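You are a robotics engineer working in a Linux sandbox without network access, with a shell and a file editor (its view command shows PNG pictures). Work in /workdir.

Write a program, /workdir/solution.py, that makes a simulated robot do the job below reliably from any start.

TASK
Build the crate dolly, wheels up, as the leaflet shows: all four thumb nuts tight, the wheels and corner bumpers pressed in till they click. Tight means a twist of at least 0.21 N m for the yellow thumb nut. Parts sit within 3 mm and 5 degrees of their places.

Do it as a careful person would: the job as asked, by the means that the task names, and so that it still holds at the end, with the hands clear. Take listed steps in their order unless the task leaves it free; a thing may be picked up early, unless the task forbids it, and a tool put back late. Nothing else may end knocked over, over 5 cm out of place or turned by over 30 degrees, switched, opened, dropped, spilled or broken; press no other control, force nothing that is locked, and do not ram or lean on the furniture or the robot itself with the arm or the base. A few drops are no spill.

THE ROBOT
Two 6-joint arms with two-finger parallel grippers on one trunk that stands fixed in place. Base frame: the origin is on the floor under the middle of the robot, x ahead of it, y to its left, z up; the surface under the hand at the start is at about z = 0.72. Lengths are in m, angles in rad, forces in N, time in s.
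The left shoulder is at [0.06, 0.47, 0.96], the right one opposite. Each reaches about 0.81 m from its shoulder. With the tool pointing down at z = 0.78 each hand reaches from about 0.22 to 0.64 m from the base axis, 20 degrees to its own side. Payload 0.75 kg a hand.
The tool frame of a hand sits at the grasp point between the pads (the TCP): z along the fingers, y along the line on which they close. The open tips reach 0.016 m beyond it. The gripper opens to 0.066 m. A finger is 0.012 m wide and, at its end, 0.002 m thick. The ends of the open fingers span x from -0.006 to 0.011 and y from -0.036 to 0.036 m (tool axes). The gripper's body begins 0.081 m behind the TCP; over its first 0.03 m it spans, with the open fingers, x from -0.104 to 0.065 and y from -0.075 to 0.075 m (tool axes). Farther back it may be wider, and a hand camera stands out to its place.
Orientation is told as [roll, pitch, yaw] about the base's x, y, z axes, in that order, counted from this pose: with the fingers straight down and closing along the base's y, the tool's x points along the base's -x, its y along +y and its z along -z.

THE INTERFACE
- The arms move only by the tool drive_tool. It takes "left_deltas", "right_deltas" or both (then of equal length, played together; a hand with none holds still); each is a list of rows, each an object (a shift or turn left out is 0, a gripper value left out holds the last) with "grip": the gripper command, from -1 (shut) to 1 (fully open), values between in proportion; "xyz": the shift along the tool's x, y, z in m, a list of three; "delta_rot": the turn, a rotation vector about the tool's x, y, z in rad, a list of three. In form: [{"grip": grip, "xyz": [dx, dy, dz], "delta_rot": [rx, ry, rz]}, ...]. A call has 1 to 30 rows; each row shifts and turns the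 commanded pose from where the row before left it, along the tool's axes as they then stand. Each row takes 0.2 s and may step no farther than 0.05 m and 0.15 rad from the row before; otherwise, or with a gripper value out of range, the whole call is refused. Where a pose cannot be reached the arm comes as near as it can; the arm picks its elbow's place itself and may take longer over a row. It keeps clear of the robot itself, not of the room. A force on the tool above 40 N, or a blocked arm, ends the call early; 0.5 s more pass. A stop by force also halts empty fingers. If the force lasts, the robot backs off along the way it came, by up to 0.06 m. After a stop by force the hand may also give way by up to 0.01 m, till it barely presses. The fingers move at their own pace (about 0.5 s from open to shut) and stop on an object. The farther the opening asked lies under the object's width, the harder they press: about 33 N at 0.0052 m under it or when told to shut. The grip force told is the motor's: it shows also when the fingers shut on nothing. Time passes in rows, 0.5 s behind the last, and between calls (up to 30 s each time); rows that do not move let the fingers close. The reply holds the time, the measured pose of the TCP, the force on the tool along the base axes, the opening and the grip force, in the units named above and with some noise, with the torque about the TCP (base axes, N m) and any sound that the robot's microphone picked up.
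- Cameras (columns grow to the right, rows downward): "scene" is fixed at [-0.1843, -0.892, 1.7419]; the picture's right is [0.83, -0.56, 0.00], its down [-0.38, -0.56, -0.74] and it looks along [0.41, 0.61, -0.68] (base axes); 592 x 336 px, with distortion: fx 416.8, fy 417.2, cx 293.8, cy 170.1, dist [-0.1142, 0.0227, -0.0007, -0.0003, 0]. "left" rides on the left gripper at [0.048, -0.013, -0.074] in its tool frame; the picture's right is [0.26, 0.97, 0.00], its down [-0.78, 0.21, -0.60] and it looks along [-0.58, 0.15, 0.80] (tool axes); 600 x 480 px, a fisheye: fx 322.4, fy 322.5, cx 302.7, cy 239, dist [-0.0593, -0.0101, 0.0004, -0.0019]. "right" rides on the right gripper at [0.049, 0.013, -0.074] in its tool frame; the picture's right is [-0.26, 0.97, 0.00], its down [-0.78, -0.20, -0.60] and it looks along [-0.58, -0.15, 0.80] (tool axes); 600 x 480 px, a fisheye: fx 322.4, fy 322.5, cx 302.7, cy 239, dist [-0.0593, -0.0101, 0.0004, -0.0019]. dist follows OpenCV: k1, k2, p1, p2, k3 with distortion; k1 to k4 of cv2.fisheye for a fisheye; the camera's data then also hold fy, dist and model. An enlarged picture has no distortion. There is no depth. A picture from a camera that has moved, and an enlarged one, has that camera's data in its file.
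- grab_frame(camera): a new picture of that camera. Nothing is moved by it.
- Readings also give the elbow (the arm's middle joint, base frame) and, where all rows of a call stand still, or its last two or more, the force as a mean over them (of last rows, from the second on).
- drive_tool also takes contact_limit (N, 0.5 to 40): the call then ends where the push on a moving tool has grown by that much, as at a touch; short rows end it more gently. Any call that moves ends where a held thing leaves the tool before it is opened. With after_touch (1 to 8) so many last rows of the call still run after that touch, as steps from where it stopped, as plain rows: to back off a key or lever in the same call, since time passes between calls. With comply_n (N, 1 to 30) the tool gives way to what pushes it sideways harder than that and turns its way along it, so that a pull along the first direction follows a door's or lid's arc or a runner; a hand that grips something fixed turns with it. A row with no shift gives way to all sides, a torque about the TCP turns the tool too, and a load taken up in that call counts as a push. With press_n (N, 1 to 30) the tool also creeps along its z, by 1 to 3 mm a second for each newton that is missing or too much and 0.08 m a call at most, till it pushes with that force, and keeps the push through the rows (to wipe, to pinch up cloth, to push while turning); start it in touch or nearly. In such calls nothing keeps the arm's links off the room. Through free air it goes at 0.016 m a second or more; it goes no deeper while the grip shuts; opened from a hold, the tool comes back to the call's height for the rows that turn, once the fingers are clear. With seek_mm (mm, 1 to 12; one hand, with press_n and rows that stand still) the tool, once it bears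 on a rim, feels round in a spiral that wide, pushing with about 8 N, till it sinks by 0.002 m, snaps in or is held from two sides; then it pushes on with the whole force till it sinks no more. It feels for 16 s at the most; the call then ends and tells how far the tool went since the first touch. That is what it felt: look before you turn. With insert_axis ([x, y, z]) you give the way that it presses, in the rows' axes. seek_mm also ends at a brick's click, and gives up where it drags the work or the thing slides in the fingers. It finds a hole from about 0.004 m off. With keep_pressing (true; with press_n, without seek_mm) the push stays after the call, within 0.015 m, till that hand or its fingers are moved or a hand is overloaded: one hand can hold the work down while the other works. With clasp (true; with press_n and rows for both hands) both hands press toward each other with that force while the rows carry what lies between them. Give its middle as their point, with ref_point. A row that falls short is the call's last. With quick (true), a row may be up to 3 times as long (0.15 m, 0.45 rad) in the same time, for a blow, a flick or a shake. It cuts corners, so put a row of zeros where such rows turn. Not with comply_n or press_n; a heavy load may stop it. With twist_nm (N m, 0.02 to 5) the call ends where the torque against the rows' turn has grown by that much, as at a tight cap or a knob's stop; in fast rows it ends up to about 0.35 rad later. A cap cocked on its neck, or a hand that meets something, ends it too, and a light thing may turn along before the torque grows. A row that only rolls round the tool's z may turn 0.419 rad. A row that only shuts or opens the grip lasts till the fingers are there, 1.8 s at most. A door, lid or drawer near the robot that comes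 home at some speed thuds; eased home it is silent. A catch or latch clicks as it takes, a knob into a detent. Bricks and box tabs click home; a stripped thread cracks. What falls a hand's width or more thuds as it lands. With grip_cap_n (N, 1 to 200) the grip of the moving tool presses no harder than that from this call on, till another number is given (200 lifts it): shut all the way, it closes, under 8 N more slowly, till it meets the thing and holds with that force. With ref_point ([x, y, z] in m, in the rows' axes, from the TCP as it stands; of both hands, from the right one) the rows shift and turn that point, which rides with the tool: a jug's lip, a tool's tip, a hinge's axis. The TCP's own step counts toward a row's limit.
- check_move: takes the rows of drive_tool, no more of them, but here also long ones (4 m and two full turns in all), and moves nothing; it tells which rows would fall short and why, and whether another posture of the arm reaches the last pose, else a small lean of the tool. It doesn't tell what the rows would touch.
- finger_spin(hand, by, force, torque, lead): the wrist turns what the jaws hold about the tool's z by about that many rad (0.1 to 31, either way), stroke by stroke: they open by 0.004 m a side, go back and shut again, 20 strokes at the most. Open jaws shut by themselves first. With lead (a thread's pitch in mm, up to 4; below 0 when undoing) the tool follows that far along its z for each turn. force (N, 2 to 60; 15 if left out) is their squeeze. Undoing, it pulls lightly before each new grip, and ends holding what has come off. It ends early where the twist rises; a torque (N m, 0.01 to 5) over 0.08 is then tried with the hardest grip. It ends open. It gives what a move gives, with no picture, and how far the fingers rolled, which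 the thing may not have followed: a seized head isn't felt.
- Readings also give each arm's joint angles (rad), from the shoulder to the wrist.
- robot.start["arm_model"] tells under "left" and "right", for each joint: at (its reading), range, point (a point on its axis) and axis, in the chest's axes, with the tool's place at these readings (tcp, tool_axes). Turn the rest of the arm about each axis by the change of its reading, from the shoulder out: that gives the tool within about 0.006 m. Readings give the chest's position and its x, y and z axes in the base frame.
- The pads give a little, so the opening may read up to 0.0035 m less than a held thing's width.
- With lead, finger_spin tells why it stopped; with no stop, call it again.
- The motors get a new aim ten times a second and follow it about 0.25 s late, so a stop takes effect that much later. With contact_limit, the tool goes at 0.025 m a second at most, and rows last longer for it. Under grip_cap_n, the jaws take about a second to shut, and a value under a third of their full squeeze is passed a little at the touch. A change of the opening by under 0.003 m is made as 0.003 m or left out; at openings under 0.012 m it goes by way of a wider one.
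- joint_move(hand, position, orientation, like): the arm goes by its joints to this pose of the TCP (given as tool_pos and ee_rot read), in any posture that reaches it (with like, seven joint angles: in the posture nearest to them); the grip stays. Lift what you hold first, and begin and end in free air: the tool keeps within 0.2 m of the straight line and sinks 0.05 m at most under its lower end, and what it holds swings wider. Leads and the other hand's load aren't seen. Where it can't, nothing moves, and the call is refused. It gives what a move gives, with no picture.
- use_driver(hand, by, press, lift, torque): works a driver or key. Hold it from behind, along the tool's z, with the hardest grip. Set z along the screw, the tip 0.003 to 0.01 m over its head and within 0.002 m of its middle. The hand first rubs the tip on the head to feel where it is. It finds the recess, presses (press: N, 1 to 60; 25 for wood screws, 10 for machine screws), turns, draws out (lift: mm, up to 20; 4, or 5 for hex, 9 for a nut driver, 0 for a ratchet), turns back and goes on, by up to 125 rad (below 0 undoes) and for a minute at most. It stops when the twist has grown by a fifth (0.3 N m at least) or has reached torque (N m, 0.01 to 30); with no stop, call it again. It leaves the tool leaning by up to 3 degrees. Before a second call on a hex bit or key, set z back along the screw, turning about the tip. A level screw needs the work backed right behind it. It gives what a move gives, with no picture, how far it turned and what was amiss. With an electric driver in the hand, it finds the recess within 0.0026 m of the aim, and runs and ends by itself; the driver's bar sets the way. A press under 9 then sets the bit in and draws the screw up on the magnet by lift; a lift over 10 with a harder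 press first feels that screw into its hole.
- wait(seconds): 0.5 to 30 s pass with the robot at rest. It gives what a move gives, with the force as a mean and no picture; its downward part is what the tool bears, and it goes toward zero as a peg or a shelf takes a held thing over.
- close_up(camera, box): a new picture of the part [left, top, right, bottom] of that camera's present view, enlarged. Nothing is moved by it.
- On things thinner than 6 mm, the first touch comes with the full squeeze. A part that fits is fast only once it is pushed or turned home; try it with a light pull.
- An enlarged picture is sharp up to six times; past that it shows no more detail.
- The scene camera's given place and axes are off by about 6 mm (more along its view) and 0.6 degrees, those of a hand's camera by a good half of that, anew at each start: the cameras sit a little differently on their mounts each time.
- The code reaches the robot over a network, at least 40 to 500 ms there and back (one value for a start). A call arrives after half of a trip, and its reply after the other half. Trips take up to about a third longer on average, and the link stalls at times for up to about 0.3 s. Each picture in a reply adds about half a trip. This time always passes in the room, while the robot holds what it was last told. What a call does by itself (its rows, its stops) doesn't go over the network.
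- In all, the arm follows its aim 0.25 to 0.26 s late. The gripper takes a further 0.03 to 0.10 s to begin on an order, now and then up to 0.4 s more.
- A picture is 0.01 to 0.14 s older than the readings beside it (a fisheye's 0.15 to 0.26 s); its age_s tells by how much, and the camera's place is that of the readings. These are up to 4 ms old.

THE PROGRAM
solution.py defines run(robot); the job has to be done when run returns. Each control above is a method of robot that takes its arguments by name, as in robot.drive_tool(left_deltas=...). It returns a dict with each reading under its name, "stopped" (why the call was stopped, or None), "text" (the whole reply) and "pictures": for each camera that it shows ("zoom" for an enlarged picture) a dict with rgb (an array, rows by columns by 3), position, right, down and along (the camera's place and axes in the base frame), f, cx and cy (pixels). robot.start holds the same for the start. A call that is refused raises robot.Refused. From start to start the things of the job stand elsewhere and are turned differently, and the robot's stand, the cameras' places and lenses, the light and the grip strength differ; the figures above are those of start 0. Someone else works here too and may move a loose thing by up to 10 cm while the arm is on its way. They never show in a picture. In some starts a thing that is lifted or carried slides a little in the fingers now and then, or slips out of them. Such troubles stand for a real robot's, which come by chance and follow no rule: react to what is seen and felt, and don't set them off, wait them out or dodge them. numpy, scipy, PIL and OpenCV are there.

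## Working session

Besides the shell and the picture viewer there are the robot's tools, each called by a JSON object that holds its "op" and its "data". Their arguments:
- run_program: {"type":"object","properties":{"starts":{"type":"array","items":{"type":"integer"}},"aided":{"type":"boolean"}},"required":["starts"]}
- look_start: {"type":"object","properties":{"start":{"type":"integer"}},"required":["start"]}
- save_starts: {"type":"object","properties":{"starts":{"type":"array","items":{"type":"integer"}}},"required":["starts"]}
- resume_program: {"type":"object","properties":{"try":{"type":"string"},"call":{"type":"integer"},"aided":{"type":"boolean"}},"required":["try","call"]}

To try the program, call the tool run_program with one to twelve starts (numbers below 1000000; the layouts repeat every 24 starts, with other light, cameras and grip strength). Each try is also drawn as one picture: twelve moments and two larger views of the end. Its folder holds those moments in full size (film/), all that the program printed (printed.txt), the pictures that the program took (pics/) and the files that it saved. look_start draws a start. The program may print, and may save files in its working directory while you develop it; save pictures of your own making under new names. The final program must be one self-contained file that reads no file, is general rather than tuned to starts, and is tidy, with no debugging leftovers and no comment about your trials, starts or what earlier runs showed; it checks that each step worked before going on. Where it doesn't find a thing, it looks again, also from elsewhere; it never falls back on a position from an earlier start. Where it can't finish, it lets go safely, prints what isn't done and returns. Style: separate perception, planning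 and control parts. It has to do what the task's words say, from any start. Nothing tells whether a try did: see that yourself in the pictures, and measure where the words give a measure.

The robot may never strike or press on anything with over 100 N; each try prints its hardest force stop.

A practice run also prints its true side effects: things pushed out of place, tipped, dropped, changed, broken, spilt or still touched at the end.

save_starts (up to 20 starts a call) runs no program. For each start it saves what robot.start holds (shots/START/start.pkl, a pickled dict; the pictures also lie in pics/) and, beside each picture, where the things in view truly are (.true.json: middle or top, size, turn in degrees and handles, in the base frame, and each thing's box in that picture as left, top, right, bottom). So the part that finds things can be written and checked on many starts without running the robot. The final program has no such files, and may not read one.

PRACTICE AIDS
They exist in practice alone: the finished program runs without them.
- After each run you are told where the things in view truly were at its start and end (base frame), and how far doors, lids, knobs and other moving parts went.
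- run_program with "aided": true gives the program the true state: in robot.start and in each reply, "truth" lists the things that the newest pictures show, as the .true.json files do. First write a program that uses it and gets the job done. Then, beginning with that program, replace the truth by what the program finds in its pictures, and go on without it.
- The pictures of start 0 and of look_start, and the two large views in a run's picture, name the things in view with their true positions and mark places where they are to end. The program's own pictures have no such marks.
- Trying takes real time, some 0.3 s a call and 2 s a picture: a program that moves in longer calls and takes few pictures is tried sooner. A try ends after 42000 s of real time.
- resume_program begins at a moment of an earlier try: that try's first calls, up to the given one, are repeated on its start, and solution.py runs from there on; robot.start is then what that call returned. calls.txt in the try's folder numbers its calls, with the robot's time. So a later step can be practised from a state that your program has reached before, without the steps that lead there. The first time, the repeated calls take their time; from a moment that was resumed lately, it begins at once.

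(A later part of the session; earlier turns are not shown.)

```bash
cd /workdir; sed -n 1,440p src/p8_plan.py
```

```text
from p7_room import *
from p5_hand import *
from collections import Counter, namedtuple
from itertools import product
# ======================================================================
# Planning: poses and ways for the hands
# ======================================================================

HOVER = 45 * MM
LONGEST = 0.597
MOST_ROLL = {"brace": 0.65, "nut": 0.4}


def strain(chain, tools, slack=0.0):
    """How awkward each pose is for the arm; endless where the arm cannot take it."""
    q, stretch = chain.solve(tools), chain.stretch(tools)
    lean = np.arccos(np.clip(-tools[..., 2, 2], -1, 1))
    cost = ((lean / (30 * DEG)) ** 2 + 0.5 * q[..., 3] ** 2 + 1.5 * ramp(stretch, 0.575, LONGEST)
            + ramp(stretch, 0.26, 0.18) + ramp(np.abs(q[..., 5]), 2.2, 2.9)
            + ramp(q[..., 4], 0.6, 0.3) + ramp(q[..., 4], 1.9, 2.1))
    hovering = np.linalg.norm(chain.wrist(tools) + HOVER * EZ, axis=-1)
    possible = (chain.allows(q, 0.06 - 12 * slack) & (np.maximum(stretch, hovering - 3 * MM) < LONGEST + slack)
                & (np.abs(q[..., 3]) < 1.7 + 25 * slack) & (lean < 66 * DEG + 25 * slack))
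    return np.where(possible, cost, np.inf)


def pose_costs(hand, kind, tools, fingers, relief, slack=0.0):
    """The cost of coming straight down to each of these poses; the slack eases the limits.

    Beside a leaning brace the lower finger may touch down.
    """
    roll = np.abs(tools[..., 2, 1])
    touch = 4.5 * MM * ramp(roll, 0.1, 0.45) * (kind == "brace")
    costs = np.where(roll < MOST_ROLL.get(kind, 0.25) + 20 * slack, strain(hand.chain, tools, slack), np.inf)
    left = np.isfinite(costs)
    gaps = relief.gaps(tools[left], BODY_POINTS[hand.side], Relief.WIDE)
    costs[left] += np.where(gaps < 9 * MM - 1.5 * slack, np.inf, 2 * ramp(gaps, 22 * MM, 9 * MM))
    left = np.isfinite(costs)
    costs[left] += relief.crowding(tools[left], fingers, 0.5 * MM - slack - touch[left])
    return costs


def grip_costs(hand, kind, frame, relief, grips=None, slack=0.0, turns=SYMMETRIES):
    """For a part at this pose: the cost of each grip (rows) in each turn about the part (columns)."""
    grips = grips or GRIPS[kind]
    tools = frame @ turns[kind] @ np.array([grip.tool for grip in grips])[:, None]
    costs = np.empty(tools.shape[:2])
    for width in {grip.width for grip in grips}:
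        rows = [k for k, grip in enumerate(grips) if grip.width == width]
        costs[rows] = pose_costs(hand, kind, tools[rows], grips[rows[0]].fingers, relief, slack)
    return costs + [[grip.cost] for grip in grips]


def place_costs(hand, kind, world, place, relief, grips=None, slack=0.0):
    """The grip costs at a seat or a spot; over a corner of the deck the camera sees most if it looks inwards."""
    costs = grip_costs(hand, kind, world.carrier_frame(place.carrier) @ place.local, relief, grips, slack)
    if kind == "bumper" and isinstance(place, Seat):
        costs += 0.8 * (1 + SYMMETRIES[kind][:, :2, 0] @ unit(np.sign(place.local[:2, 3])))
    return costs


def within_reach(chain, tool):
    """The pose, drawn towards the shoulder if it is too far out."""
    return shifted(tool, -unit(chain.wrist(tool)) * max(0, chain.stretch(tool) - LONGEST - 3 * MM))


def hand_points(hand):
    """In the tool's axes: points on the hand and on what it holds."""
    load = [carry(hand.load.local, PART_POINTS[hand.load.kind])] if hand.load else []
    return np.vstack([finger_points(hand.width), BODY_POINTS[hand.side], *load])


def route(hand, start, goal, relief):
    """Poses that take the hand and its load from start to goal, no higher than they must be; or None."""
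    chain = hand.chain
    first, last = chain.solve(start), chain.solve(goal)
    count = math.ceil(max(np.abs(last - first).max() / 0.11, np.linalg.norm(goal[:3, 3] - start[:3, 3]) / 0.03, 1))
    shares = np.linspace(0, 1, count + 1)
    points, margin = hand_points(hand), 28 * MM if hand.load and hand.load.kind == "brace" else 14 * MM
    for bow in (0, 0.06, 0.12, -0.06):
        tools = np.array([chain.forward(first + share * (last - first)) for share in shares])
        tools[:, :3, 3] = np.linspace(start[:3, 3], goal[:3, 3], count + 1)
        tools[:, 0, 3] -= bow * np.sin(math.pi * shares)
        lacks = np.maximum(margin - relief.gaps(tools, points, Relief.WIDE), 0)
        rises = [lacks[max(0, k - 2):k + 3].max() for k in range(count + 1)]
        tools = [within_reach(chain, shifted(tool, rise * EZ)) for tool, rise in zip(tools, rises)]
        tools = [*line(start, tools[0], 0.02)[:-1], *tools, *line(tools[-1], goal, 0.015)]
        q = chain.solve(np.array(tools))
        if max(rises) < 0.16 and chain.allows(q, -0.05).all() and np.abs(np.diff(q, axis=0)).max() < 0.5:
            return tools


def viewpoint(hand, point, distance=0.24, swing=0.0):
    """A pose from which the hand's camera has the point in plain view; or None."""
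    away = point - hand.chain.shoulder
    for pitch in range(0, 41, 10):
        tool = tool_pose((0.5 * math.atan2(away[1], away[0]) + swing) / DEG, pitch)
        tool[:3, 3] = point - tool[:3, :3] @ (distance * about_y(-20 * DEG)[:, 2] + hand.mount[:3, 3])
        if hand.chain.stretch(tool) < 0.59 and hand.chain.allows(hand.chain.solve(tool), 0.1):
            return tool


# ======================================================================
# Planning: where the deck stands while the hands work on it
# ======================================================================

BLOCK_EDGE = BLOCK_X + BLOCK_HALF[0]
HOME = tuple(DECK_HOME[:2, 3])
NEAR_STATION = 12 * MM
PEG_WIDTH, PEG_OPENING = 11.4 * MM, 30 * MM
PEG_FINGERS = finger_points(PEG_OPENING)
STATIONS = [(x * MM, y * MM) for x in (40, 18, -50, -72, -94, -135) for y in range(-55, 56, 11)]


def lifted_deck(station, tilt):
    """On the mat: the deck's pose with its near edge raised."""
    return pose((station[0] + DECK_HALF[0], station[1], 0), about_y(tilt)) @ pose((-DECK_HALF[0], 0, DECK_THICKNESS))


def resting_deck(station):
    """On the mat: the deck lies flat, or with its near part on the braces' blocks, or wholly on them."""
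    if station[0] < BLOCK_EDGE:
        return pose((*station, BLOCK_HEIGHT + SLAB))
    rise = (BLOCK_HEIGHT + SLAB - DECK_THICKNESS) * (station[0] - DECK_HALF[0] < BLOCK_EDGE)
    return lifted_deck(station, rise / (station[0] + DECK_HALF[0] - BLOCK_EDGE))


def clearances(points, start, end, extent):
    """How far the deck stays from these points of the mat, at each moment of its way between two stations."""
    offsets = points[:, None, :2] - np.linspace(start, end, 12)
    return np.maximum(extent[0] - offsets, offsets - extent[1]).max(-1).min(0)


def peg_hold(hand, pitch):
    """On the deck: the tool round the near peg on its side."""
    return tool_pose(0, pitch, (-PEG_X, math.copysign(PEG_Y, hand.chain.shoulder[1]), 2 * MM))


def clear_of_trunk(hand, tool):
    x, _, z = carry(tool, BODY_POINTS[hand.side]).T
    return np.maximum(x - TRUNK_FRONT, z - TRUNK_TOP).min() > 6 * MM


def peg_pitch(hands, decks):
    """A pitch with which these hands can hold their pegs with the deck at these poses; or None."""
    for pitch in (8, 0, -8, -15, -22):
        tools = [(hand, deck @ peg_hold(hand, pitch)) for hand in hands for deck in decks]
        if all(clear_of_trunk(hand, tool) and strain(hand.chain, tool, 2 * MM) < np.inf for hand, tool in tools):
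            return pitch


def unease(hands, seat, mat, station):
    """How hard the work on a seat is with the deck at this station."""
    if seat.is_handle:
        return 0.0 if distance(station, HOME) < NEAR_STATION else np.inf
    deck = mat @ resting_deck(station)
    tools = deck @ seat.local @ PLAIN_GRIPS[seat.kind]
    cost = min(strain(hand.chain, tools).min() + 1.5 * (seat.local[1, 3] * hand.chain.shoulder[1] < 0)
               for hand in hands.values())
    if seat.kind == "nut":
        tools = deck @ seat.local @ SPINNING_POSES
        cost = 0.5 * min(cost, 1.5) + min(strain(hand.chain, tools).min() for hand in hands.values())
    overhang = BLOCK_EDGE - station[0] - seat.local[0, 3]
    if overhang > 0.055:
        return np.inf if seat.kind in ("nut", "wheel") else cost + 0.4
    return 0.7 * cost + 0.3 * (overhang > 0.01) if seat.kind == "wheel" else cost


# ======================================================================
# Planning: the next step of the job
# ======================================================================

Carry = namedtuple("Carry", "cost hand part grip turn seat spot")
Fasten = namedtuple("Fasten", "cost hand seat tool peg_pitch")
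Nudge = namedtuple("Nudge", "cost hand part start end")
StandUp = namedtuple("StandUp", "cost hand part grip spot")
Shift = namedtuple("Shift", "station pitch")
Spot = namedtuple("Spot", "carrier local plain", defaults=[False])

PRESS_OPENINGS = {"wheel": 22 * MM, "bumper": 0.0}


def spinning_pose(yaw):
    """From the nut's underside: the pads round the nut, and the middle of the wrist on its axis."""
    return tool_pose(yaw, math.asin(TIP_MIDDLE / (Chain.HAND + TIP)) / DEG, (0, 0, 5.5 * MM))


def pressing_poses(kind):
    """From the part's origin, in the deck's axes: the fingertips' lowest corners on its top."""
    top = BUMPER_HEIGHT if kind == "bumper" else math.sqrt(WHEEL_RADIUS ** 2 - (PRESS_OPENINGS[kind] / 2) ** 2)
    yaws = range(0, 360, 10) if kind == "bumper" else [base + yaw for base in (0, 180) for yaw in range(-30, 31, 10)]
    tools = [(tool_pose(yaw, pitch, (0, 0, top)), pitch) for yaw in yaws for pitch in range(-24, 49, 6)]
    return np.array([shifted(tool, -4.9 * MM * np.sign(pitch) * tool[:3, 0]) for tool, pitch in tools])


def make_spots(kind):
    """Places where a part may be put down for a while; the plain ones lie in a grid on the mat."""
    if kind == "brace":
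        return ([Spot("deck", pose(millimetres((-12, y, 4)))) for y in (-90, -65, -40, 0, 40, 65, 90)]
                + [Spot("deck", pose(millimetres((-116, 0, 0))))]
                + [Spot("mat", pose(millimetres((0, y, 0)), about_z(math.pi / 2))) for y in (-385, -245, 245, 385)])
    spots = [Spot("mat", pose((x * MM, y * MM, AXLE_REACH * (kind == "wheel")), about_z(yaw * DEG)), True)
             for x in range(-140, 141, 40) for y in range(-385, 386, 55)
             for yaw in range(0, 360, 45 if kind == "fork" else 360)]
    if kind == "wheel":
        spots += [Spot("mat", pose((*middle, WHEEL_RADIUS), about_z(math.pi / 2) @ Z_TO_X)) for middle in CHOCKS]
        return spots + [Spot("deck", pose((-14 * MM, y * MM, WHEEL_RADIUS), Z_TO_X)) for y in (-60, -20, 20, 60)]
    if kind == "fork":
        return spots + [Spot("deck", pose(millimetres((-14, y, 4)), about_z(yaw)))
                        for y in (-100, -50, 0, 50, 100) for yaw in (0, math.pi)]
    return spots + [Spot("deck", pose(millimetres((-109, y, 0)))) for y in (-75, -25, 25, 75)]


def side_spots(kind, radius):
    """Places where a round part may stand on its rim, halfway through being turned over."""
    return [Spot("mat", pose((x * MM, y * MM, radius), about_z(yaw * DEG) @ Z_TO_X) @ pose(-MIDDLES[kind]), True)
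            for x in (-110, -30, 50) for y in range(-385, 386, 55) for yaw in range(0, 360, 45)]


SPOTS = {kind: make_spots(kind) for kind in KINDS}
SIDE_SPOTS = {"nut": side_spots("nut", 14.7 * MM), "bumper": side_spots("bumper", 18 * MM)}
BLOCK_SPOTS = [Spot("mat", frame) for frame in BRACE_HOMES]
SPINNING_POSES = np.array([spinning_pose(yaw) for yaw in range(0, 360, 30)])
PRESSING_POSES = {kind: pressing_poses(kind) for kind in PRESS_OPENINGS}


def cheapest(steps):
    return min((step for step in steps if step and step.cost < np.inf), key=lambda step: step.cost, default=None)


class Planner:
    """Chooses each step anew from the state of the world; what has failed before costs more."""

    EXTRA_CARRY, SKEWED, EASY, HOPELESS = 3.5, 4.5, 1.8, 16.0
    MOST_REGRIPS, MOST_NUDGES = 4, 14

    def __init__(self, hands, world):
        self.hands, self.world = hands, world
        self.failures = Counter()
        self.target, self.nudges, self.impasses, self.may_improvise = None, 0, 0, False

    @property
    def slack(self):
        return min(self.impasses, 3) * MM

    def relent(self):
        """With no step in sight: forgive what has failed, and allow grips with less room."""
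        self.impasses += 1
        self.may_improvise = self.impasses > 1
        self.failures.clear()
        self.world.absent.clear()
        for part in self.world.loose():
            part.regrips = 0

    def blame(self, step):
        if isinstance(step, Carry):
            row = GRIPS[step.part.kind].index(step.grip)
            self.failures.update([(step.part, row), (step.part, row, step.turn), (step.seat, row)])
        elif isinstance(step, Fasten):
            self.failures[step.seat, step.hand] += 1
        elif isinstance(step, StandUp):
            self.failures[step.grip, step.hand] += 1
        elif isinstance(step, Shift):
            self.failures[step.station,] += 1
            self.target = None

    @property
    def station(self):
        return tuple((inverse(self.world.mat) @ self.world.deck)[:2, 3])

    def pick_costs(self, hand, part, relief):
        costs = grip_costs(hand, part.kind, self.world.frame(part), relief, slack=self.slack, turns=PICK_TURNS)
        skews = PICK_TURNS[part.kind][len(SYMMETRIES[part.kind]):]
        costs[:, len(SYMMETRIES[part.kind]):] += self.SKEWED + 40 * (1 - skews[:, 2, 2])
        for key, count in self.failures.items():
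            if key[0] is part:
                costs[key[1:]] += count
        return costs

    def seat_costs(self, hand, seat, relief):
        """The cost of each grip at this seat; far seats go first, as parts on the near ones would be in the way."""
        costs = place_costs(hand, seat.kind, self.world, seat, relief, slack=self.slack).min(1)
        costs += (seat.local[0, 3] < 0) * (3 if seat.kind == "wheel" else 1)
        return costs + [self.failures[seat, row] for row in range(len(costs))]

    def carry(self, hand, part, picks, puts, seat=None, spot=None):
        picks = picks[:, :len(SYMMETRIES["brace"])] if seat and seat.kind == "brace" else picks
        totals = picks.min(1) + puts
        best = totals.argmin()
        return Carry(totals[best] + 2 * ramp(part.score, 0.7, 0.4), hand, part, GRIPS[part.kind][best],
                     picks[best].argmin(), seat, spot)

    def free_spots(self, kind, spots, relief, way):
        """Of these spots, those with room for such a part, off this way of the deck."""
        def cost(spot):
            points = carry(spot.local, PART_POINTS[kind])[:, :2]
            if spot.carrier == "deck":
                return max(0, (np.abs(points) - DECK_HALF).max()) / (30 * MM)
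            fits = (np.abs(points) < MAT_HALF - 4 * MM).all() and clearances(points, *way, extent).min() > 25 * MM
            return 1.0 * (spot.plain and kind == "wheel") if fits else np.inf

        extent, points = self.extent(), PART_POINTS[kind]
        spots = [spot for spot in spots if cost(spot) < np.inf]
        frames = np.array([self.world.carrier_frame(spot.carrier) @ spot.local for spot in spots]).reshape(-1, 4, 4)
        costs = relief.crowding(frames, points, (-3 if kind == "wheel" else -0.7) * MM) + [*map(cost, spots)]
        costs += 4 * (relief.gaps(frames, points, Relief.WIDE) < -5 * MM) * [spot.carrier == "mat" for spot in spots]
        return [(spot, frame, cost) for spot, frame, cost in zip(spots, frames, costs) if cost < np.inf]

    def put_down(self, part, relief, onward, way):
        """The best carry to a free spot, counting what comes after; or else a step that makes the part lie better."""
        if part.kind == "fork" and part.local[2, 2] < 0.5:
            return self.stand_up(part, relief, way) or self.shove(part)
        step = self.carry_to_spot(part, SPOTS[part.kind], 48 if part.kind == "fork" else 12, relief, onward, way)
        if part.kind == "brace" and not step:
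            return self.slide(part, relief) if self.is_stuck(part) else self.put_back(part, relief)
        return step or self.carry_to_spot(part, SIDE_SPOTS.get(part.kind, ()), 64, relief, onward, way)

    def put_back(self, brace, relief):
        """A carry of a fallen brace back to the blocks; or None."""
        if brace.tumbled and all(distance(spot.local[:3, 3], brace.local[:3, 3]) > 10 * MM for spot in BLOCK_SPOTS):
            return self.carry_to_spot(brace, BLOCK_SPOTS, 0, relief, lambda _: self.EXTRA_CARRY, (self.station,) * 2)

    def stand_up(self, fork, relief, way):
        """The best way to turn a fallen fork upright onto the mat, if possible where that is bare; or None."""
        spots, steps = self.free_spots("fork", [spot for spot in SPOTS["fork"] if spot.plain], relief, way), []
        frames, crowding = np.array([frame for _, frame, _ in spots]), np.array([cost for _, _, cost in spots])
        for hand, grip in product(self.hands.values(), RIGHTING_GRIPS if spots else ()):
            pick = grip_costs(hand, "fork", self.world.frame(fork), relief, [grip], self.slack).min()
            if pick < np.inf:
                costs = pose_costs(hand, "fork", frames[:, None] @ grip.path[::10], grip.fingers, relief).mean(1)
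                costs += 8 * ramp(relief.gaps(frames, grip.shadow, Relief.WIDE), 0, -30 * MM)
                costs += pick + crowding + self.failures[grip, hand]
                steps.append(StandUp(costs.min(), hand, fork, grip, spots[costs.argmin()][0]))
        return cheapest(steps)

    def carry_to_spot(self, part, spots, count, relief, onward, way):
        spots, steps, known = self.free_spots(part.kind, spots, relief, way), [], {}
        for hand in self.hands.values():
            picks = self.pick_costs(hand, part, relief)
            for k in self.promising(hand, spots, count) if picks.min() < np.inf else ():
                spot, frame, crowding = spots[k]
                if k not in known:
                    known[k] = {h: grip_costs(h, part.kind, frame, relief).min(1) for h in self.hands.values()}
                steps.append(self.carry(hand, part, picks, known[k][hand] + crowding + onward(known[k]), spot=spot))
        return cheapest(steps)

    def promising(self, hand, spots, count):
        """The special spots, and of the plain ones some in easy reach of this hand and some between the hands."""
        places = np.array([frame[:2, 3] for _, frame, _ in spots]).reshape(-1, 2)
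        crowding = 0.1 * np.array([cost for _, _, cost in spots])
        reaches = {h: np.linalg.norm(places - h.chain.shoulder[:2], axis=1) for h in self.hands.values()}
        return {*(k for k, (spot, _, _) in enumerate(spots) if not spot.plain),
                *np.argsort(np.abs(reaches[hand] - 0.42) + crowding)[:count],
                *np.argsort(np.max(list(reaches.values()), axis=0) + crowding)[:count // 2]}

    def nudge(self, part, relief, pushes, stroke=22 * MM):
        """The best of these pushes with the shut fingers, each given by its cost, its point and its way."""
        steps, crowded = [], Relief(self.world)
        for cost, point, way in pushes if self.nudges < self.MOST_NUDGES else ():
            tips = point + np.outer(np.linspace(-9 * MM, stroke, math.ceil(stroke / (12 * MM))), unit(way * (1, 1, 0)))
            tools = np.array([[tool_pose(yaw, pitch, end) for end in tips]
                              for yaw in range(0, 360, 20) for pitch in range(0, 41, 10)])
            for hand in self.hands.values():
                costs = 2 * pose_costs(hand, None, tools, finger_points(0), relief).mean(1)
                costs += 5 * (crowded.gaps(tools[:, 0], finger_points(0), Relief.TIGHT) < 0)
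                start, *_, end = inverse(self.world.frame(part)) @ tools[costs.argmin()]
                steps.append(Nudge(2 * self.EXTRA_CARRY + cost + costs.min(), hand, part, start, end))
        return cheapest(steps)

    def slide(self, brace, relief):
        """A push on an end of a brace that takes its middle to where the fingers have room."""
        def cost(shift):
            return min(grip_costs(hand, "brace", frame @ pose(shift * EY), relief, turns=PICK_TURNS).min()
                       for hand in self.hands.values())

        frame, steps = self.world.frame(brace), []
        bodies = [self.world.body("mat"), *self.world.bodies(without=(brace,))]
        for side in (1, -1):
            end = np.array([(x * MM, side * BRACE_HALF[1], 0) for x in (0, -11, 11)])
            for stroke in np.arange(20, 200, 6) * MM:
                ahead = carry(frame, end + (0, side * stroke, BRACE_THICKNESS / 2))
                if any(body.distance(ahead).min() < 0 for body in bodies):
                    break
                if all(cost(side * (stroke + error)) < np.inf for error in (0, -6 * MM, 6 * MM)):
                    pushes = [(20 * stroke + 50 * abs(point[0]), carry(frame, point), side * frame[:3, 1])
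                              for point in 2 * MM * EZ - end]
                    steps.append(self.nudge(brace, relief, pushes, stroke))
                    break
        return cheapest(steps)

    def shove(self, part):
        """A push on the top of a part that takes it towards more room on the mat, and into easier reach."""
        relief, points = Relief(self.world, [part]), carry(self.world.frame(part), PART_POINTS[part.kind])
        level = points[:, 2].max() - min(0.45 * np.ptp(points[:, 2]), 14 * MM)
        top, pushes = points[points[:, 2] > level], []
        middle = np.r_[top[:, :2].mean(0), level]
        along = unit(self.world.frame(part)[:3, 1] * (1, 1, 0))
        away = min((middle[:2] - hand.chain.shoulder[:2] for hand in self.hands.values()), key=np.linalg.norm)
        for way in circle(1, 0, 4) @ (along, np.cross(EZ, along), EZ) if part.kind == "brace" else circle(1, 0, 12):
            moved = points + 22 * MM * way
            cost = -relief.gaps(np.eye(4), moved, Relief.ROOMY) / (3 * MM) + 5 * (1 - self.world.over_mat(moved).mean())
            cost += 3 * (1 + way[:2] @ unit(away)) * ramp(np.linalg.norm(away), 0.42, 0.52)
            pushes.append((cost, middle + ((top - middle) @ way).min() * way, way))
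        return self.nudge(part, relief, pushes)

    def spot_for_load(self, hand):
        """The nearest spot at which the hand can put down what it holds, as it holds it; or None."""
        relief, part = Relief(self.world), hand.load
        grips = [Grip(inverse(part.local), hand.width)]
        for spots, slack in ((SPOTS, 0.0), (SIDE_SPOTS, 0.0), (SPOTS, 3.5 * MM)):
            spots = self.free_spots(part.kind, spots.get(part.kind, ()), relief, (self.station,) * 2)
            step = cheapest(Carry(grip_costs(hand, part.kind, frame, relief, grips, slack).min() + crowding
                                  + 5 * distance(frame[:3, 3], hand.tool[:3, 3]), hand, part, grips[0], 0, None, spot)
                            for spot, frame, crowding in spots)
            if step:
                return step

    def put_away(self, part, way):
        def onward(costs):
            return 0.5 * min(cost.min() for cost in costs.values()) if part.kind != "brace" else 0

        return self.put_down(part, Relief(self.world, [part]), onward, way)

    def robbery(self, part, seat):
        """The cost of taking a part across the deck from a side that needs it."""
        side = np.sign(part.local[1, 3])
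        needed = sum(other.kind == part.kind and not other.part and other.local[1, 3] * side > 0
                     for other in self.world.seats)
        spare = sum(other.local[1, 3] * side > 0 for other in self.world.loose(part.kind)) - needed
        return 1.5 * self.EXTRA_CARRY * (part.carrier == "mat" and seat.local[1, 3] * side < 0 and spare < 1)

    def bring(self, parts, seats):
        """The best carry of one of these parts towards one of these seats: straight there, or by way of a new grip."""
        options = []
        for part in parts:
            relief = Relief(self.world, [part])
            puts = {hand: {seat: self.seat_costs(hand, seat, relief) for seat in seats} for hand in self.hands.values()}
            steps = []
            for hand in self.hands.values():
                picks = self.pick_costs(hand, part, relief)
```

```bash
cd /workdir; sed -n 1,420p src/p9_work.py
```

```text
from p6_sight import *
from p8_plan import *
from contextlib import contextmanager, suppress
# ======================================================================
# Control: the skills
# ======================================================================

class Mover:
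    """Takes the hands through free air, one at a time while the other waits at its side."""

    def __init__(self, rig, world):
        self.rig, self.world = rig, world

    def parking(self, hand):
        return tool_pose(0, 0, (0.3, math.copysign(0.5, hand.chain.shoulder[1]), 0.94))

    def park(self, hand):
        if not hand.parked:
            self.go(hand, self.parking(hand))
            hand.parked = True

    def go(self, hand, goal):
        relief, hand.parked = Relief(self.world), False
        tools = route(hand, hand.tool, goal, relief)
        if not tools:
            legs = route(hand, hand.tool, self.parking(hand), relief), route(hand, self.parking(hand), goal, relief)
            if not all(legs):
                raise Trouble("there is no free way for the hand")
            tools = legs[0] + legs[1]
        hand.trim *= 0.5
        hand.follow(tools, still=2)
        if np.linalg.norm(hand.miss(goal)[:3]) > 14 * MM:
            note("LARGE MISS", hand.miss(goal) * 1000)  #D
            hand.restart()
        note("go", hand.side, len(tools), goal[:3, 3] * 1000, "lean %.0f" % (angle_between(goal[:3, 2], -EZ) / DEG), "q", hand.q * 10, "miss", hand.miss(goal) * 1000)  #D

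    def travel(self, hand, goal):
        self.park(hand.other)
        self.go(hand, goal)

    def overlook(self, hand, goal):
        """Travel to a pose to look from, or to one over it if there is no room."""
        lack = 14 * MM - Relief(self.world).gaps(goal, hand_points(hand), Relief.WIDE)
        self.travel(hand, within_reach(hand.chain, shifted(goal, max(lack, 0) * EZ)))

    def hover(self, hand, goal):
        """Travel to a pose from which the hand is to go down."""
        goal = within_reach(hand.chain, goal)
        self.travel(hand, goal)
        hand.settle(goal, within=3.5 * MM, turn_within=0.04, tries=3)

    def rise(self, hand, height):
        hand.move(within_reach(hand.chain, shifted(hand.tool, height * EZ)), step=0.008, free=False)


class Skill:
    def __init__(self, rig, world, sight, mover):
        self.rig, self.world, self.sight, self.mover = rig, world, sight, mover

    def touched_deck(self, hard=False):
        """The deck lies loose: it may have slid a little, or rocked on the blocks."""
        self.rig.belief.loosen("deck", spreads(2, 0.4, 0.008, 0.012) if hard else spreads(0.7, 0.1, 0.002, 0.004))

    def verify(self, hand, seat, rise):
        """The pose on the deck of the seat's part, which must show there at about this height."""
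        try:
            view = self.sight.look_at_deck(hand)
            frame, support = self.sight.refit(view, seat.part, spreads(1, 2, 0.015, 0.015),
                                              self.world.deck @ shifted(seat.local, rise * EZ))
            local = inverse(self.world.deck) @ frame
            note("  verify", seat.kind, seat.name, np.array(seat.misfit(local)) * 1000)  #D
            if support < Sight.GONE or not seat.holds(local):
                raise Trouble(f"the {seat} is not on its seat")
        except Trouble:
            self.world.lose(seat.part)
            raise
        return local

    def reach_peg(self, hand, pitch):
        """Bring the open jaws round the near peg on the hand's side."""
        def goal(rise):
            return self.world.deck @ shifted(peg_hold(hand, pitch), rise * EZ)

        hand.grip(PEG_OPENING)
        self.mover.go(hand, within_reach(hand.chain, goal(HOVER)))
        self.sight.look_at_deck(hand)
        hand.move(goal(16 * MM), step=0.008)
        self.sight.look_at_deck(hand)
        hand.settle(goal(14 * MM), within=1.2 * MM, tries=3)
        hand.move(goal(0), step=0.004)
        hand.settle(goal(0), within=1 * MM, tries=2)

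    def holds_peg(self, hand):
        return abs(hand.width - PEG_WIDTH) < 3 * MM


class Carrying(Skill):
    """Picks a part up and puts it on a seat or down at a spot."""

    ENTRIES = {"brace": STUD_HEIGHT, "fork": STUD_HEIGHT - BRACE_THICKNESS, "wheel": 34 * MM, "bumper": PEG_HEIGHT,
               "nut": STUD_HEIGHT - BRACE_THICKNESS - PLATE_THICKNESS}
    TRIES = {"brace": (12, 0.7), "fork": (8, 0.6), "nut": (12, 0.4), "wheel": (4, 0.7), "bumper": (4, 0.7)}
    TAIL_HOLE = np.array([0, STUD - PIN, 0])
    BRACE_FALL, LAG = 4.5 * MM, 3.5 * MM

    def run(self, step):
        self.pick(step.hand, step.part, step.grip, step.turn)
        if step.seat:
            self.insert(step.hand, step.seat)
        else:
            self.put_down(step.hand, step.spot)

    def softness(self, part):
        """The squeeze under which a part keeps its shape, and how far it gives under the full one."""
        return (13, 4 * MM) if part.kind == "bumper" else (FULL_SQUEEZE, 0.0)

    def pick(self, hand, part, grip, turn):
        def goal(rise=0.0):
            return shifted(self.world.frame(part) @ PICK_TURNS[part.kind][turn] @ grip.tool, rise * EZ)

        def find(within):
            if not self.sight.locate(self.sight.look(hand), part, within):
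                self.world.miss(part)
                raise Trouble(f"the {part.kind} is no longer there")
            if pose_costs(hand, part.kind, goal()[None], grip.fingers, relief, slack=4 * MM)[0] == np.inf:
                raise Trouble(f"the {part.kind} lies otherwise than it seemed")

        relief, skewed = Relief(self.world, [part]), turn >= len(SYMMETRIES[part.kind])
        hand.grip(grip.opening + 8 * MM * (skewed and part.kind == "fork"))
        self.mover.hover(hand, goal(HOVER))
        find(4)
        hand.move(goal(16 * MM), step=0.01)
        find(1.5)
        hand.settle(goal(12 * MM), within=1.2 * MM, weights=(1, 1, 0.4), tries=3)
        hand.move(goal(), step=0.004)
        hand.settle(goal(), within=1 * MM, tries=2)
        note("  at grip", hand.miss(goal()) * 1000)  #D
        squeeze, give = self.softness(part)
        hand.grip(0, squeeze)
        note("  gripped", hand.width * 1000, hand.squeeze)  #D
        if not -4 * MM - give < hand.width - grip.width < (6 if skewed else 1.5) * MM:
            part.score, part.tumbled = 0.8 * part.score, True
            if hand.width < 1 * MM or part.score < 0.5 * LOOKS[part.kind].shown:
                self.world.miss(part)
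            self.let_go(hand, grip.opening)
            raise Trouble(f"the fingers did not close on the {part.kind}")
        self.world.put(part, (hand.tool if skewed else goal()) @ inverse(grip.tool), hand.side)
        part.local[:3, 3] -= EY * carry(part.local, MIDDLES[part.kind] * (0, 0, 1))[1]
        hand.load, hand.held_width, part.width = part, min(hand.width, grip.width - give), grip.width
        self.mover.rise(hand, 30 * MM)

    def let_go(self, hand, opening):
        """Open the jaws, no further than there is room for them, and rise."""
        height = 52 * MM if hand.load and hand.load.kind == "wheel" else 35 * MM
        hand.release(opening)
        hand.load = None
        if hand.width < opening - 4 * MM:
            note("  WEDGED", hand.width * 1000)  #D
            hand.release(hand.width + 0.3 * MM)
        self.mover.rise(hand, height)

    def turned_for(self, hand, place):
        """Of the poses of the load that look the same at this seat or spot, that which suits the hand best."""
        part = hand.load
        costs = place_costs(hand, part.kind, self.world, place, Relief(self.world),
                            [Grip(inverse(part.local), part.width)], slack=4 * MM)[0]
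        if costs.min() == np.inf:
            raise Trouble(f"the {part.kind} cannot be put there as it is held")
        return place.local @ SYMMETRIES[part.kind][costs.argmin()]

    def check_hold(self, hand, goal, within):
        """Look at the load and the deck, and make sure that the load can go on as it is now held."""
        part, held = hand.load, hand.load.local
        view = self.sight.look_at_deck(hand)
        hand.check_load()
        if not self.sight.locate_load(view, within):
            raise Trouble(f"the {part.kind} does not show in the hand")
        if np.linalg.norm(twist_between(held, part.local)[3:]) > 0.15:
            note("  SWUNG", twist_between(held, part.local) * 1000)  #D
            self.mover.rise(hand, 18 * MM)
        fingers = finger_points(hand.width)
        if pose_costs(hand, part.kind, goal(0)[None], fingers, Relief(self.world), slack=5 * MM)[0] == np.inf:
            raise Trouble(f"the {part.kind} has slid too far in the hand")

    def approach(self, hand, place):
        """Bring the load over a seat or a spot; gives the tool's pose for any height over that."""
        local = self.turned_for(hand, place)

        def goal(rise):
            return self.world.carrier_frame(place.carrier) @ shifted(local, rise * EZ) @ inverse(hand.load.local)

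        self.mover.hover(hand, goal(HOVER))
        return goal

    def insert(self, hand, seat):
        """Try round the seat in a growing spiral, and against the drift that the misses show.

        A fork is aimed a little short, as a tail that catches swings up between the pads and slides outwards.
        """
        def aimed(rise):
            return shifted(goal(rise), self.world.deck[:3, :3] @ (offset - drift))

        part, self.rig.clicked = hand.load, False
        entry, rest = self.ENTRIES[seat.kind], UNFASTENED[seat.kind] * (seat.kind == "nut")
        tries, spacing = self.TRIES[seat.kind]
        drift = -0.4 * MM * seat.local[:3, 1] * (seat.kind == "fork")
        goal = self.approach(hand, seat)
        self.check_hold(hand, goal, 3)
        for attempt in range(tries):
            if seat.kind == "brace" and attempt % 4 == 3:
                self.look_past_brace(hand, goal, seat)
            offset = spacing * MM * math.sqrt(attempt) * about_z(2.4 * attempt)[:, 0]
            hand.move(aimed(entry + 5 * MM), step=0.006, free=not attempt)
            self.check_hold(hand, goal, 1.5 if attempt else 0.8)
            if not self.line_up(hand, aimed, seat):
                continue
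            if self.enter(hand, aimed, seat, rest):
                break
            note("  MISS", attempt, "offset", offset * 1000, "drift", drift * 1000, "landing", self.landing(part, seat) * 1000)  #D
            drift = np.clip(drift + 0.4 * (self.landing(part, seat) - offset) * (1, 1, 0), -1.5 * MM, 1.5 * MM)
        else:
            raise Trouble(f"the {seat} does not go on")
        self.world.seat(part, seat, rest)
        self.let_go(hand, part.width + 13 * MM)
        seat.done |= seat.kind in PRESS_OPENINGS and self.rig.heard_click()
        self.touched_deck(hard=seat.kind in PRESS_OPENINGS)
        self.verify(hand, seat, rest)

    def look_past_brace(self, hand, goal, seat):
        """A brace hides the studs that it is over, so it is taken aside for a look: inwards, if that is in reach."""
        over = shifted(goal(HOVER), 20 * MM * self.world.frame(hand.load)[:3, 1])
        inwards, nearer = (shifted(over, -x * self.world.deck[:3, 0]) for x in (seat.local[0, 3], ROW))
        self.mover.overlook(hand, inwards if hand.chain.stretch(inwards) < LONGEST - 25 * MM else nearer)
        self.sight.look_at_deck(hand)
        self.mover.hover(hand, goal(HOVER))

    def on_deck(self, part):
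        return inverse(self.world.deck) @ self.world.frame(part)

    def landing(self, part, seat):
        """On the deck: how far the hole that goes on first is from its place."""
        hole = self.TAIL_HOLE * (seat.kind == "fork")
        return carry(self.on_deck(part), hole) - carry(seat.local, hole)

    def line_up(self, hand, goal, seat):
        """Settle just over the seat; tells whether the load is near enough to go down."""
        tool = goal(self.ENTRIES[seat.kind] + 2.3 * MM)
        point = carry(hand.load.local, self.TAIL_HOLE * (seat.kind == "fork"))
        hand.settle(tool, within=0.6 * MM, turn_within=0.01, weights=(1, 1, 0.3), tries=6, point=point)
        note("  lined up", hand.miss(tool, point) * 1000)  #D
        return np.linalg.norm(hand.miss(tool, point)[:2]) < 2 * MM

    def is_down(self, part, seat):
        """Whether the load is at its rest, or will sink to it when let go."""
        falls = (0, self.BRACE_FALL * (seat.kind == "brace"))
        return (seat.kind in PRESS_OPENINGS and self.rig.clicked
                or any(seat.holds(shifted(self.on_deck(part), -fall * EZ), 1.8) for fall in falls))

    def enter(self, hand, goal, seat, rest):
        """Go down from just over the seat; tells whether the load got there."""
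        height = self.ENTRIES[seat.kind]
        if seat.kind == "fork":
            if not self.hook_tail(hand, goal, seat):
                return False
            height -= 5 * MM
        self.lower(hand, goal, seat, height - 5.5 * MM, rest)
        try:
            self.check_hold(hand, goal, 1.5)
        except Trouble:
            if not self.is_down(hand.load, seat):
                raise
        note("  down", np.array(seat.misfit(self.on_deck(hand.load))) * 1000, hand.force)  #D
        return self.is_down(hand.load, seat)

    def hook_tail(self, hand, goal, seat):
        """Sway the hole in a fork's tail down over its stud; tells whether it went on."""
        frame, entry = self.world.deck @ seat.local, self.ENTRIES["fork"]
        depths = np.arange(-1, 7.1, 0.5)
        sways = np.interp(depths, (2, 3, 4.5, 6, 7), (0, 1.3, -1.3, 1.3, 0)) * MM / (PIN - STUD)
        hand.follow([twisted(goal(entry - depth * MM), np.r_[0, 0, 0, sway * frame[:3, 2]], frame[:3, 3])
                     for depth, sway in zip(depths, sways)], free=False)
        self.touched_deck()
        self.check_hold(hand, goal, 1.6)
        landing = self.landing(hand.load, seat)
        note("  hooked", landing * 1000, np.array(seat.misfit(self.on_deck(hand.load))) * 1000, hand.force)  #D
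        return landing[2] < entry - 2.2 * MM and math.hypot(*landing[:2]) < 3 * MM

    def lower(self, hand, goal, seat, first, rest):
        """Go down in stages as far as the load follows; for a wheel or a bumper that does not, feel for the way in."""
        def lag(rise):
            return self.on_deck(hand.load)[2, 3] - seat.local[2, 3] - rise

        last = rest - 3 * MM
        for rise in np.linspace(first, last, math.ceil((first - last) / (8 * MM)) + 1):
            if lag(rise) > 0:
                hand.move(goal(rise), step=0.002, free=False)
            note("  lower", rise * 1000, "lag", lag(rise) * 1000, hand.force)  #D
            if seat.kind in PRESS_OPENINGS and lag(max(rise, rest)) > self.LAG and not self.is_down(hand.load, seat):
                self.feel_for_hole(hand)
                note("  SEEK", lag(rise) * 1000, (self.on_deck(hand.load) - seat.local)[:2, 3] * 1000, hand.force)  #D
                if lag(max(rise, rest)) < self.LAG:
                    dragged = self.landing(hand.load, seat) * (1, 1, 0)
                    self.rig.belief.frames["deck"] = self.world.deck @ pose(0.7 * dragged)
                if self.is_down(hand.load, seat):
                    break
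            if lag(max(rise, rest)) > self.LAG:
                break
        self.touched_deck()

    def feel_for_hole(self, hand):
        """For this even a soft load is held hard, or it would swing between the pads."""
        squeeze, give = self.softness(hand.load)
        if give:
            hand.grip(0)
        hand.seek(-self.world.deck[:3, 2])
        self.touched_deck(hard=True)
        if give:
            hand.grip(0, squeeze)

    def put_down(self, hand, spot):
        part = hand.load
        goal = self.approach(hand, spot)
        view = self.sight.look_at_deck(hand) if spot.carrier == "deck" else self.sight.look(hand)
        hand.check_load()
        self.sight.locate_load(view, 3)
        if strain(hand.chain, goal(0), 5 * MM) == np.inf:
            raise Trouble(f"the {part.kind} has slid too far in the hand")
        hand.move(goal(10 * MM), step=0.008)
        hand.settle(goal(8 * MM), within=1.2 * MM, weights=(1, 1, 0.4), tries=3)
        hand.move(goal(-2 * MM), step=0.003, free=False)
        self.world.put(part, self.world.frame(part), spot.carrier)
        part.regrips += 1
        self.let_go(hand, part.width + 13 * MM)
        if not self.sight.locate(self.sight.look(hand), part, 3):
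            self.world.lose(part)

    def abandon(self, hand):
        """Lower the load, turned as it is, at the lowest place nearby, and let go."""
        part, relief = hand.load, Relief(self.world)
        points = hand_points(hand)
        shifts = table_grid(0.02, (-0.1, -0.1), (0.11, 0.11)).reshape(-1, 3) * (1, 1, 0)
        tools = np.array([shifted(hand.tool, shift) for shift in shifts])
        tools[:, 2, 3] -= relief.gaps(tools, points, Relief.ROOMY)
        fitting = np.isfinite(strain(hand.chain, tools, 6 * MM)) & self.world.over_mat(tools[:, :3, 3], -0.03)
        tool = tools[np.argmin(tools[:, 2, 3] + 0.1 * np.linalg.norm(shifts, axis=1) + ~fitting)]
        with suppress(Trouble):
            self.mover.travel(hand, within_reach(hand.chain, shifted(tool, 25 * MM * EZ)))
        with suppress(Trouble):
            hand.move(shifted(hand.tool, -relief.gaps(hand.tool, points, Relief.TIGHT) * EZ), step=0.005, free=False)
        self.world.lose(part)
        self.let_go(hand, part.width + 13 * MM)


class Righting(Carrying):
    """Stands a fallen fork up: the hand leans over with it, and the mat swings it the rest of the way."""

    LIGHT_SQUEEZE = 13

    def run(self, step):
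        def path(rise):
            return self.world.mat @ shifted(step.spot.local, rise * EZ) @ step.grip.path

        hand = step.hand
        self.pick(hand, step.part, step.grip, 0)
        self.mover.hover(hand, path(25 * MM)[0])
        self.sight.look(hand)
        hand.check_load()
        hand.move(path(0)[0], step=0.004, free=False)
        hand.grip(0, self.LIGHT_SQUEEZE)
        note("  touch", hand.force, hand.width * 1000)  #D
        hand.follow(path(-2 * MM), free=False)
        note("  swung", hand.force, hand.width * 1000, hand.miss(path(0)[-1]) * 1000); self.sight.grab(hand.side)  #D
        self.world.lose(step.part)
        self.let_go(hand, step.grip.opening)


class Nudging(Skill):
    """Pushes a part that cannot be gripped as it lies, with the shut fingers."""

    def run(self, step):
        hand, part = step.hand, step.part
        hand.grip(FULL_WIDTH)
        self.mover.hover(hand, shifted(self.world.frame(part) @ step.start, HOVER * EZ))
        if not self.sight.locate(self.sight.look(hand), part, 4):
            self.world.miss(part)
            raise Trouble(f"the {part.kind} is no longer there")
        try:
            self.push(hand, self.world.frame(part) @ step.start, self.world.frame(part) @ step.end)
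        finally:
            self.world.lose(part)

    def push(self, hand, start, end):
        hand.grip(0)
        hand.move(shifted(start, 15 * MM * EZ), step=0.008)
        hand.settle(shifted(start, 12 * MM * EZ), within=1.5 * MM, tries=3)
        hand.move(start, step=0.004)
        hand.move(end, step=0.003, free=False)
        self.touched_deck(hard=True)
        self.mover.rise(hand, 50 * MM)


class Screwing(Skill):
    """Runs a nut down with the wrist, stroke by stroke, till the wrist feels it grow tight."""

    PITCH, WIDTH, OPENING, UNSURE = 1.25 * MM, 28.5 * MM, 42 * MM, 2.2 * MM
    ROLL, LONG_STEP, SHORT_STEP = 2.7, 0.3, 0.08
    SEATED = 0.2
    TIGHT = {1: 0.48, 2: 0.41, 4: 0.36, 7: 0.31}
    steadied, roll = False, 0.0

    def run(self, step):
        hand, seat = step.hand, step.seat
        hand.grip(self.OPENING)
        self.mover.hover(hand, self.tool(hand, seat, -self.ROLL, HOVER))
        with self.steadying(hand.other, step.peg_pitch):
            self.run_home(hand, seat)

    @contextmanager
    def steadying(self, helper, pitch):
        """Meanwhile the other hand keeps the deck from turning, if it can get at a peg."""
```

```bash
cd /workdir; grep -il "nudge.*fork\|fork.*nudge" runs/*/printed.txt; grep -i -A6 "nudge.*fork" runs/*/printed.txt | cut -c1-190 | head -70; cat src/devtail.py | head -70
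```

```text
# development logging
import pickle, sys, time, types
np.set_printoptions(precision=1, suppress=True, linewidth=220)
LOG = {}


def note(*a):
    print(LOG["robot"]._n, *['%.2f' % x if isinstance(x, (float, np.floating)) else x for x in a], file=LOG["f"], flush=True)


def show(view, tag, bodies, others=()):
    LOG["k"] = LOG.get("k", 0) + 1
    image = cv2.resize(view.rgb[:, :, ::-1], None, fx=2, fy=2)
    for x, y in Outline(view, bodies, others).pixels:
        cv2.circle(image, (int(2 * x + 1), int(2 * y + 1)), 1, (0, 255, 0), -1)
    cv2.imwrite('o%04d_%s%d.jpg' % (LOG["robot"]._n, tag, LOG["k"] % 10), image, [cv2.IMWRITE_JPEG_QUALITY, 70])


def checkpoint(job):
    robot, job.rig.robot = job.rig.robot, None
    with open('s%04d.pkl' % robot._n, 'wb') as f:
        pickle.dump(job, f)
    job.rig.robot = robot
    note('CHECKPOINT t=%.0f cpu=%.0f' % (robot._time, time.process_time()))
    if len(job.troubles) >= 12 or time.time() - robot._t > 6800:
        raise SystemExit


class Logged:
    def __init__(s, robot):
        s._r, s.start, s.Refused, s._f = robot, robot.start, robot.Refused, open('log.pkl', 'wb')
        s._n, s._time, s._t = 0, 0, time.time()
        s._dump('start', {}, robot.start)

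    def _dump(s, name, kw, r):
        r = dict(r)
        r['pictures'] = {c: {a: b for a, b in p.items() if a != 'rgb'} for c, p in r.get('pictures', {}).items()}
        pickle.dump((s._n, name, kw, r, time.time() - s._t), s._f)
        s._f.flush()

    def __getattr__(s, name):
        def call(**kw):
            if time.time() - s._t > 7500:
                raise SystemExit('wall time')
            r = getattr(s._r, name)(**kw)
            s._n, s._time = s._n + 1, r.get('time', s._time)
            s._dump(name, kw, r)
            return r
        return call


def run(robot):
    module = sys.modules['p10_job'] = types.ModuleType('p10_job')
    for name, thing in list(globals().items()):
        if isinstance(thing, type) and thing.__module__ == Job.__module__ and thing is not Job:
            thing.__module__ = 'p10_job'
            setattr(module, name, thing)
    Job.__module__, module.Job = 'p10_job', Job
    LOG.update(f=open('x.txt', 'w'), robot=Logged(robot))
    try:
        run_job(LOG["robot"])
    except SystemExit:
        print('stopped early')
```

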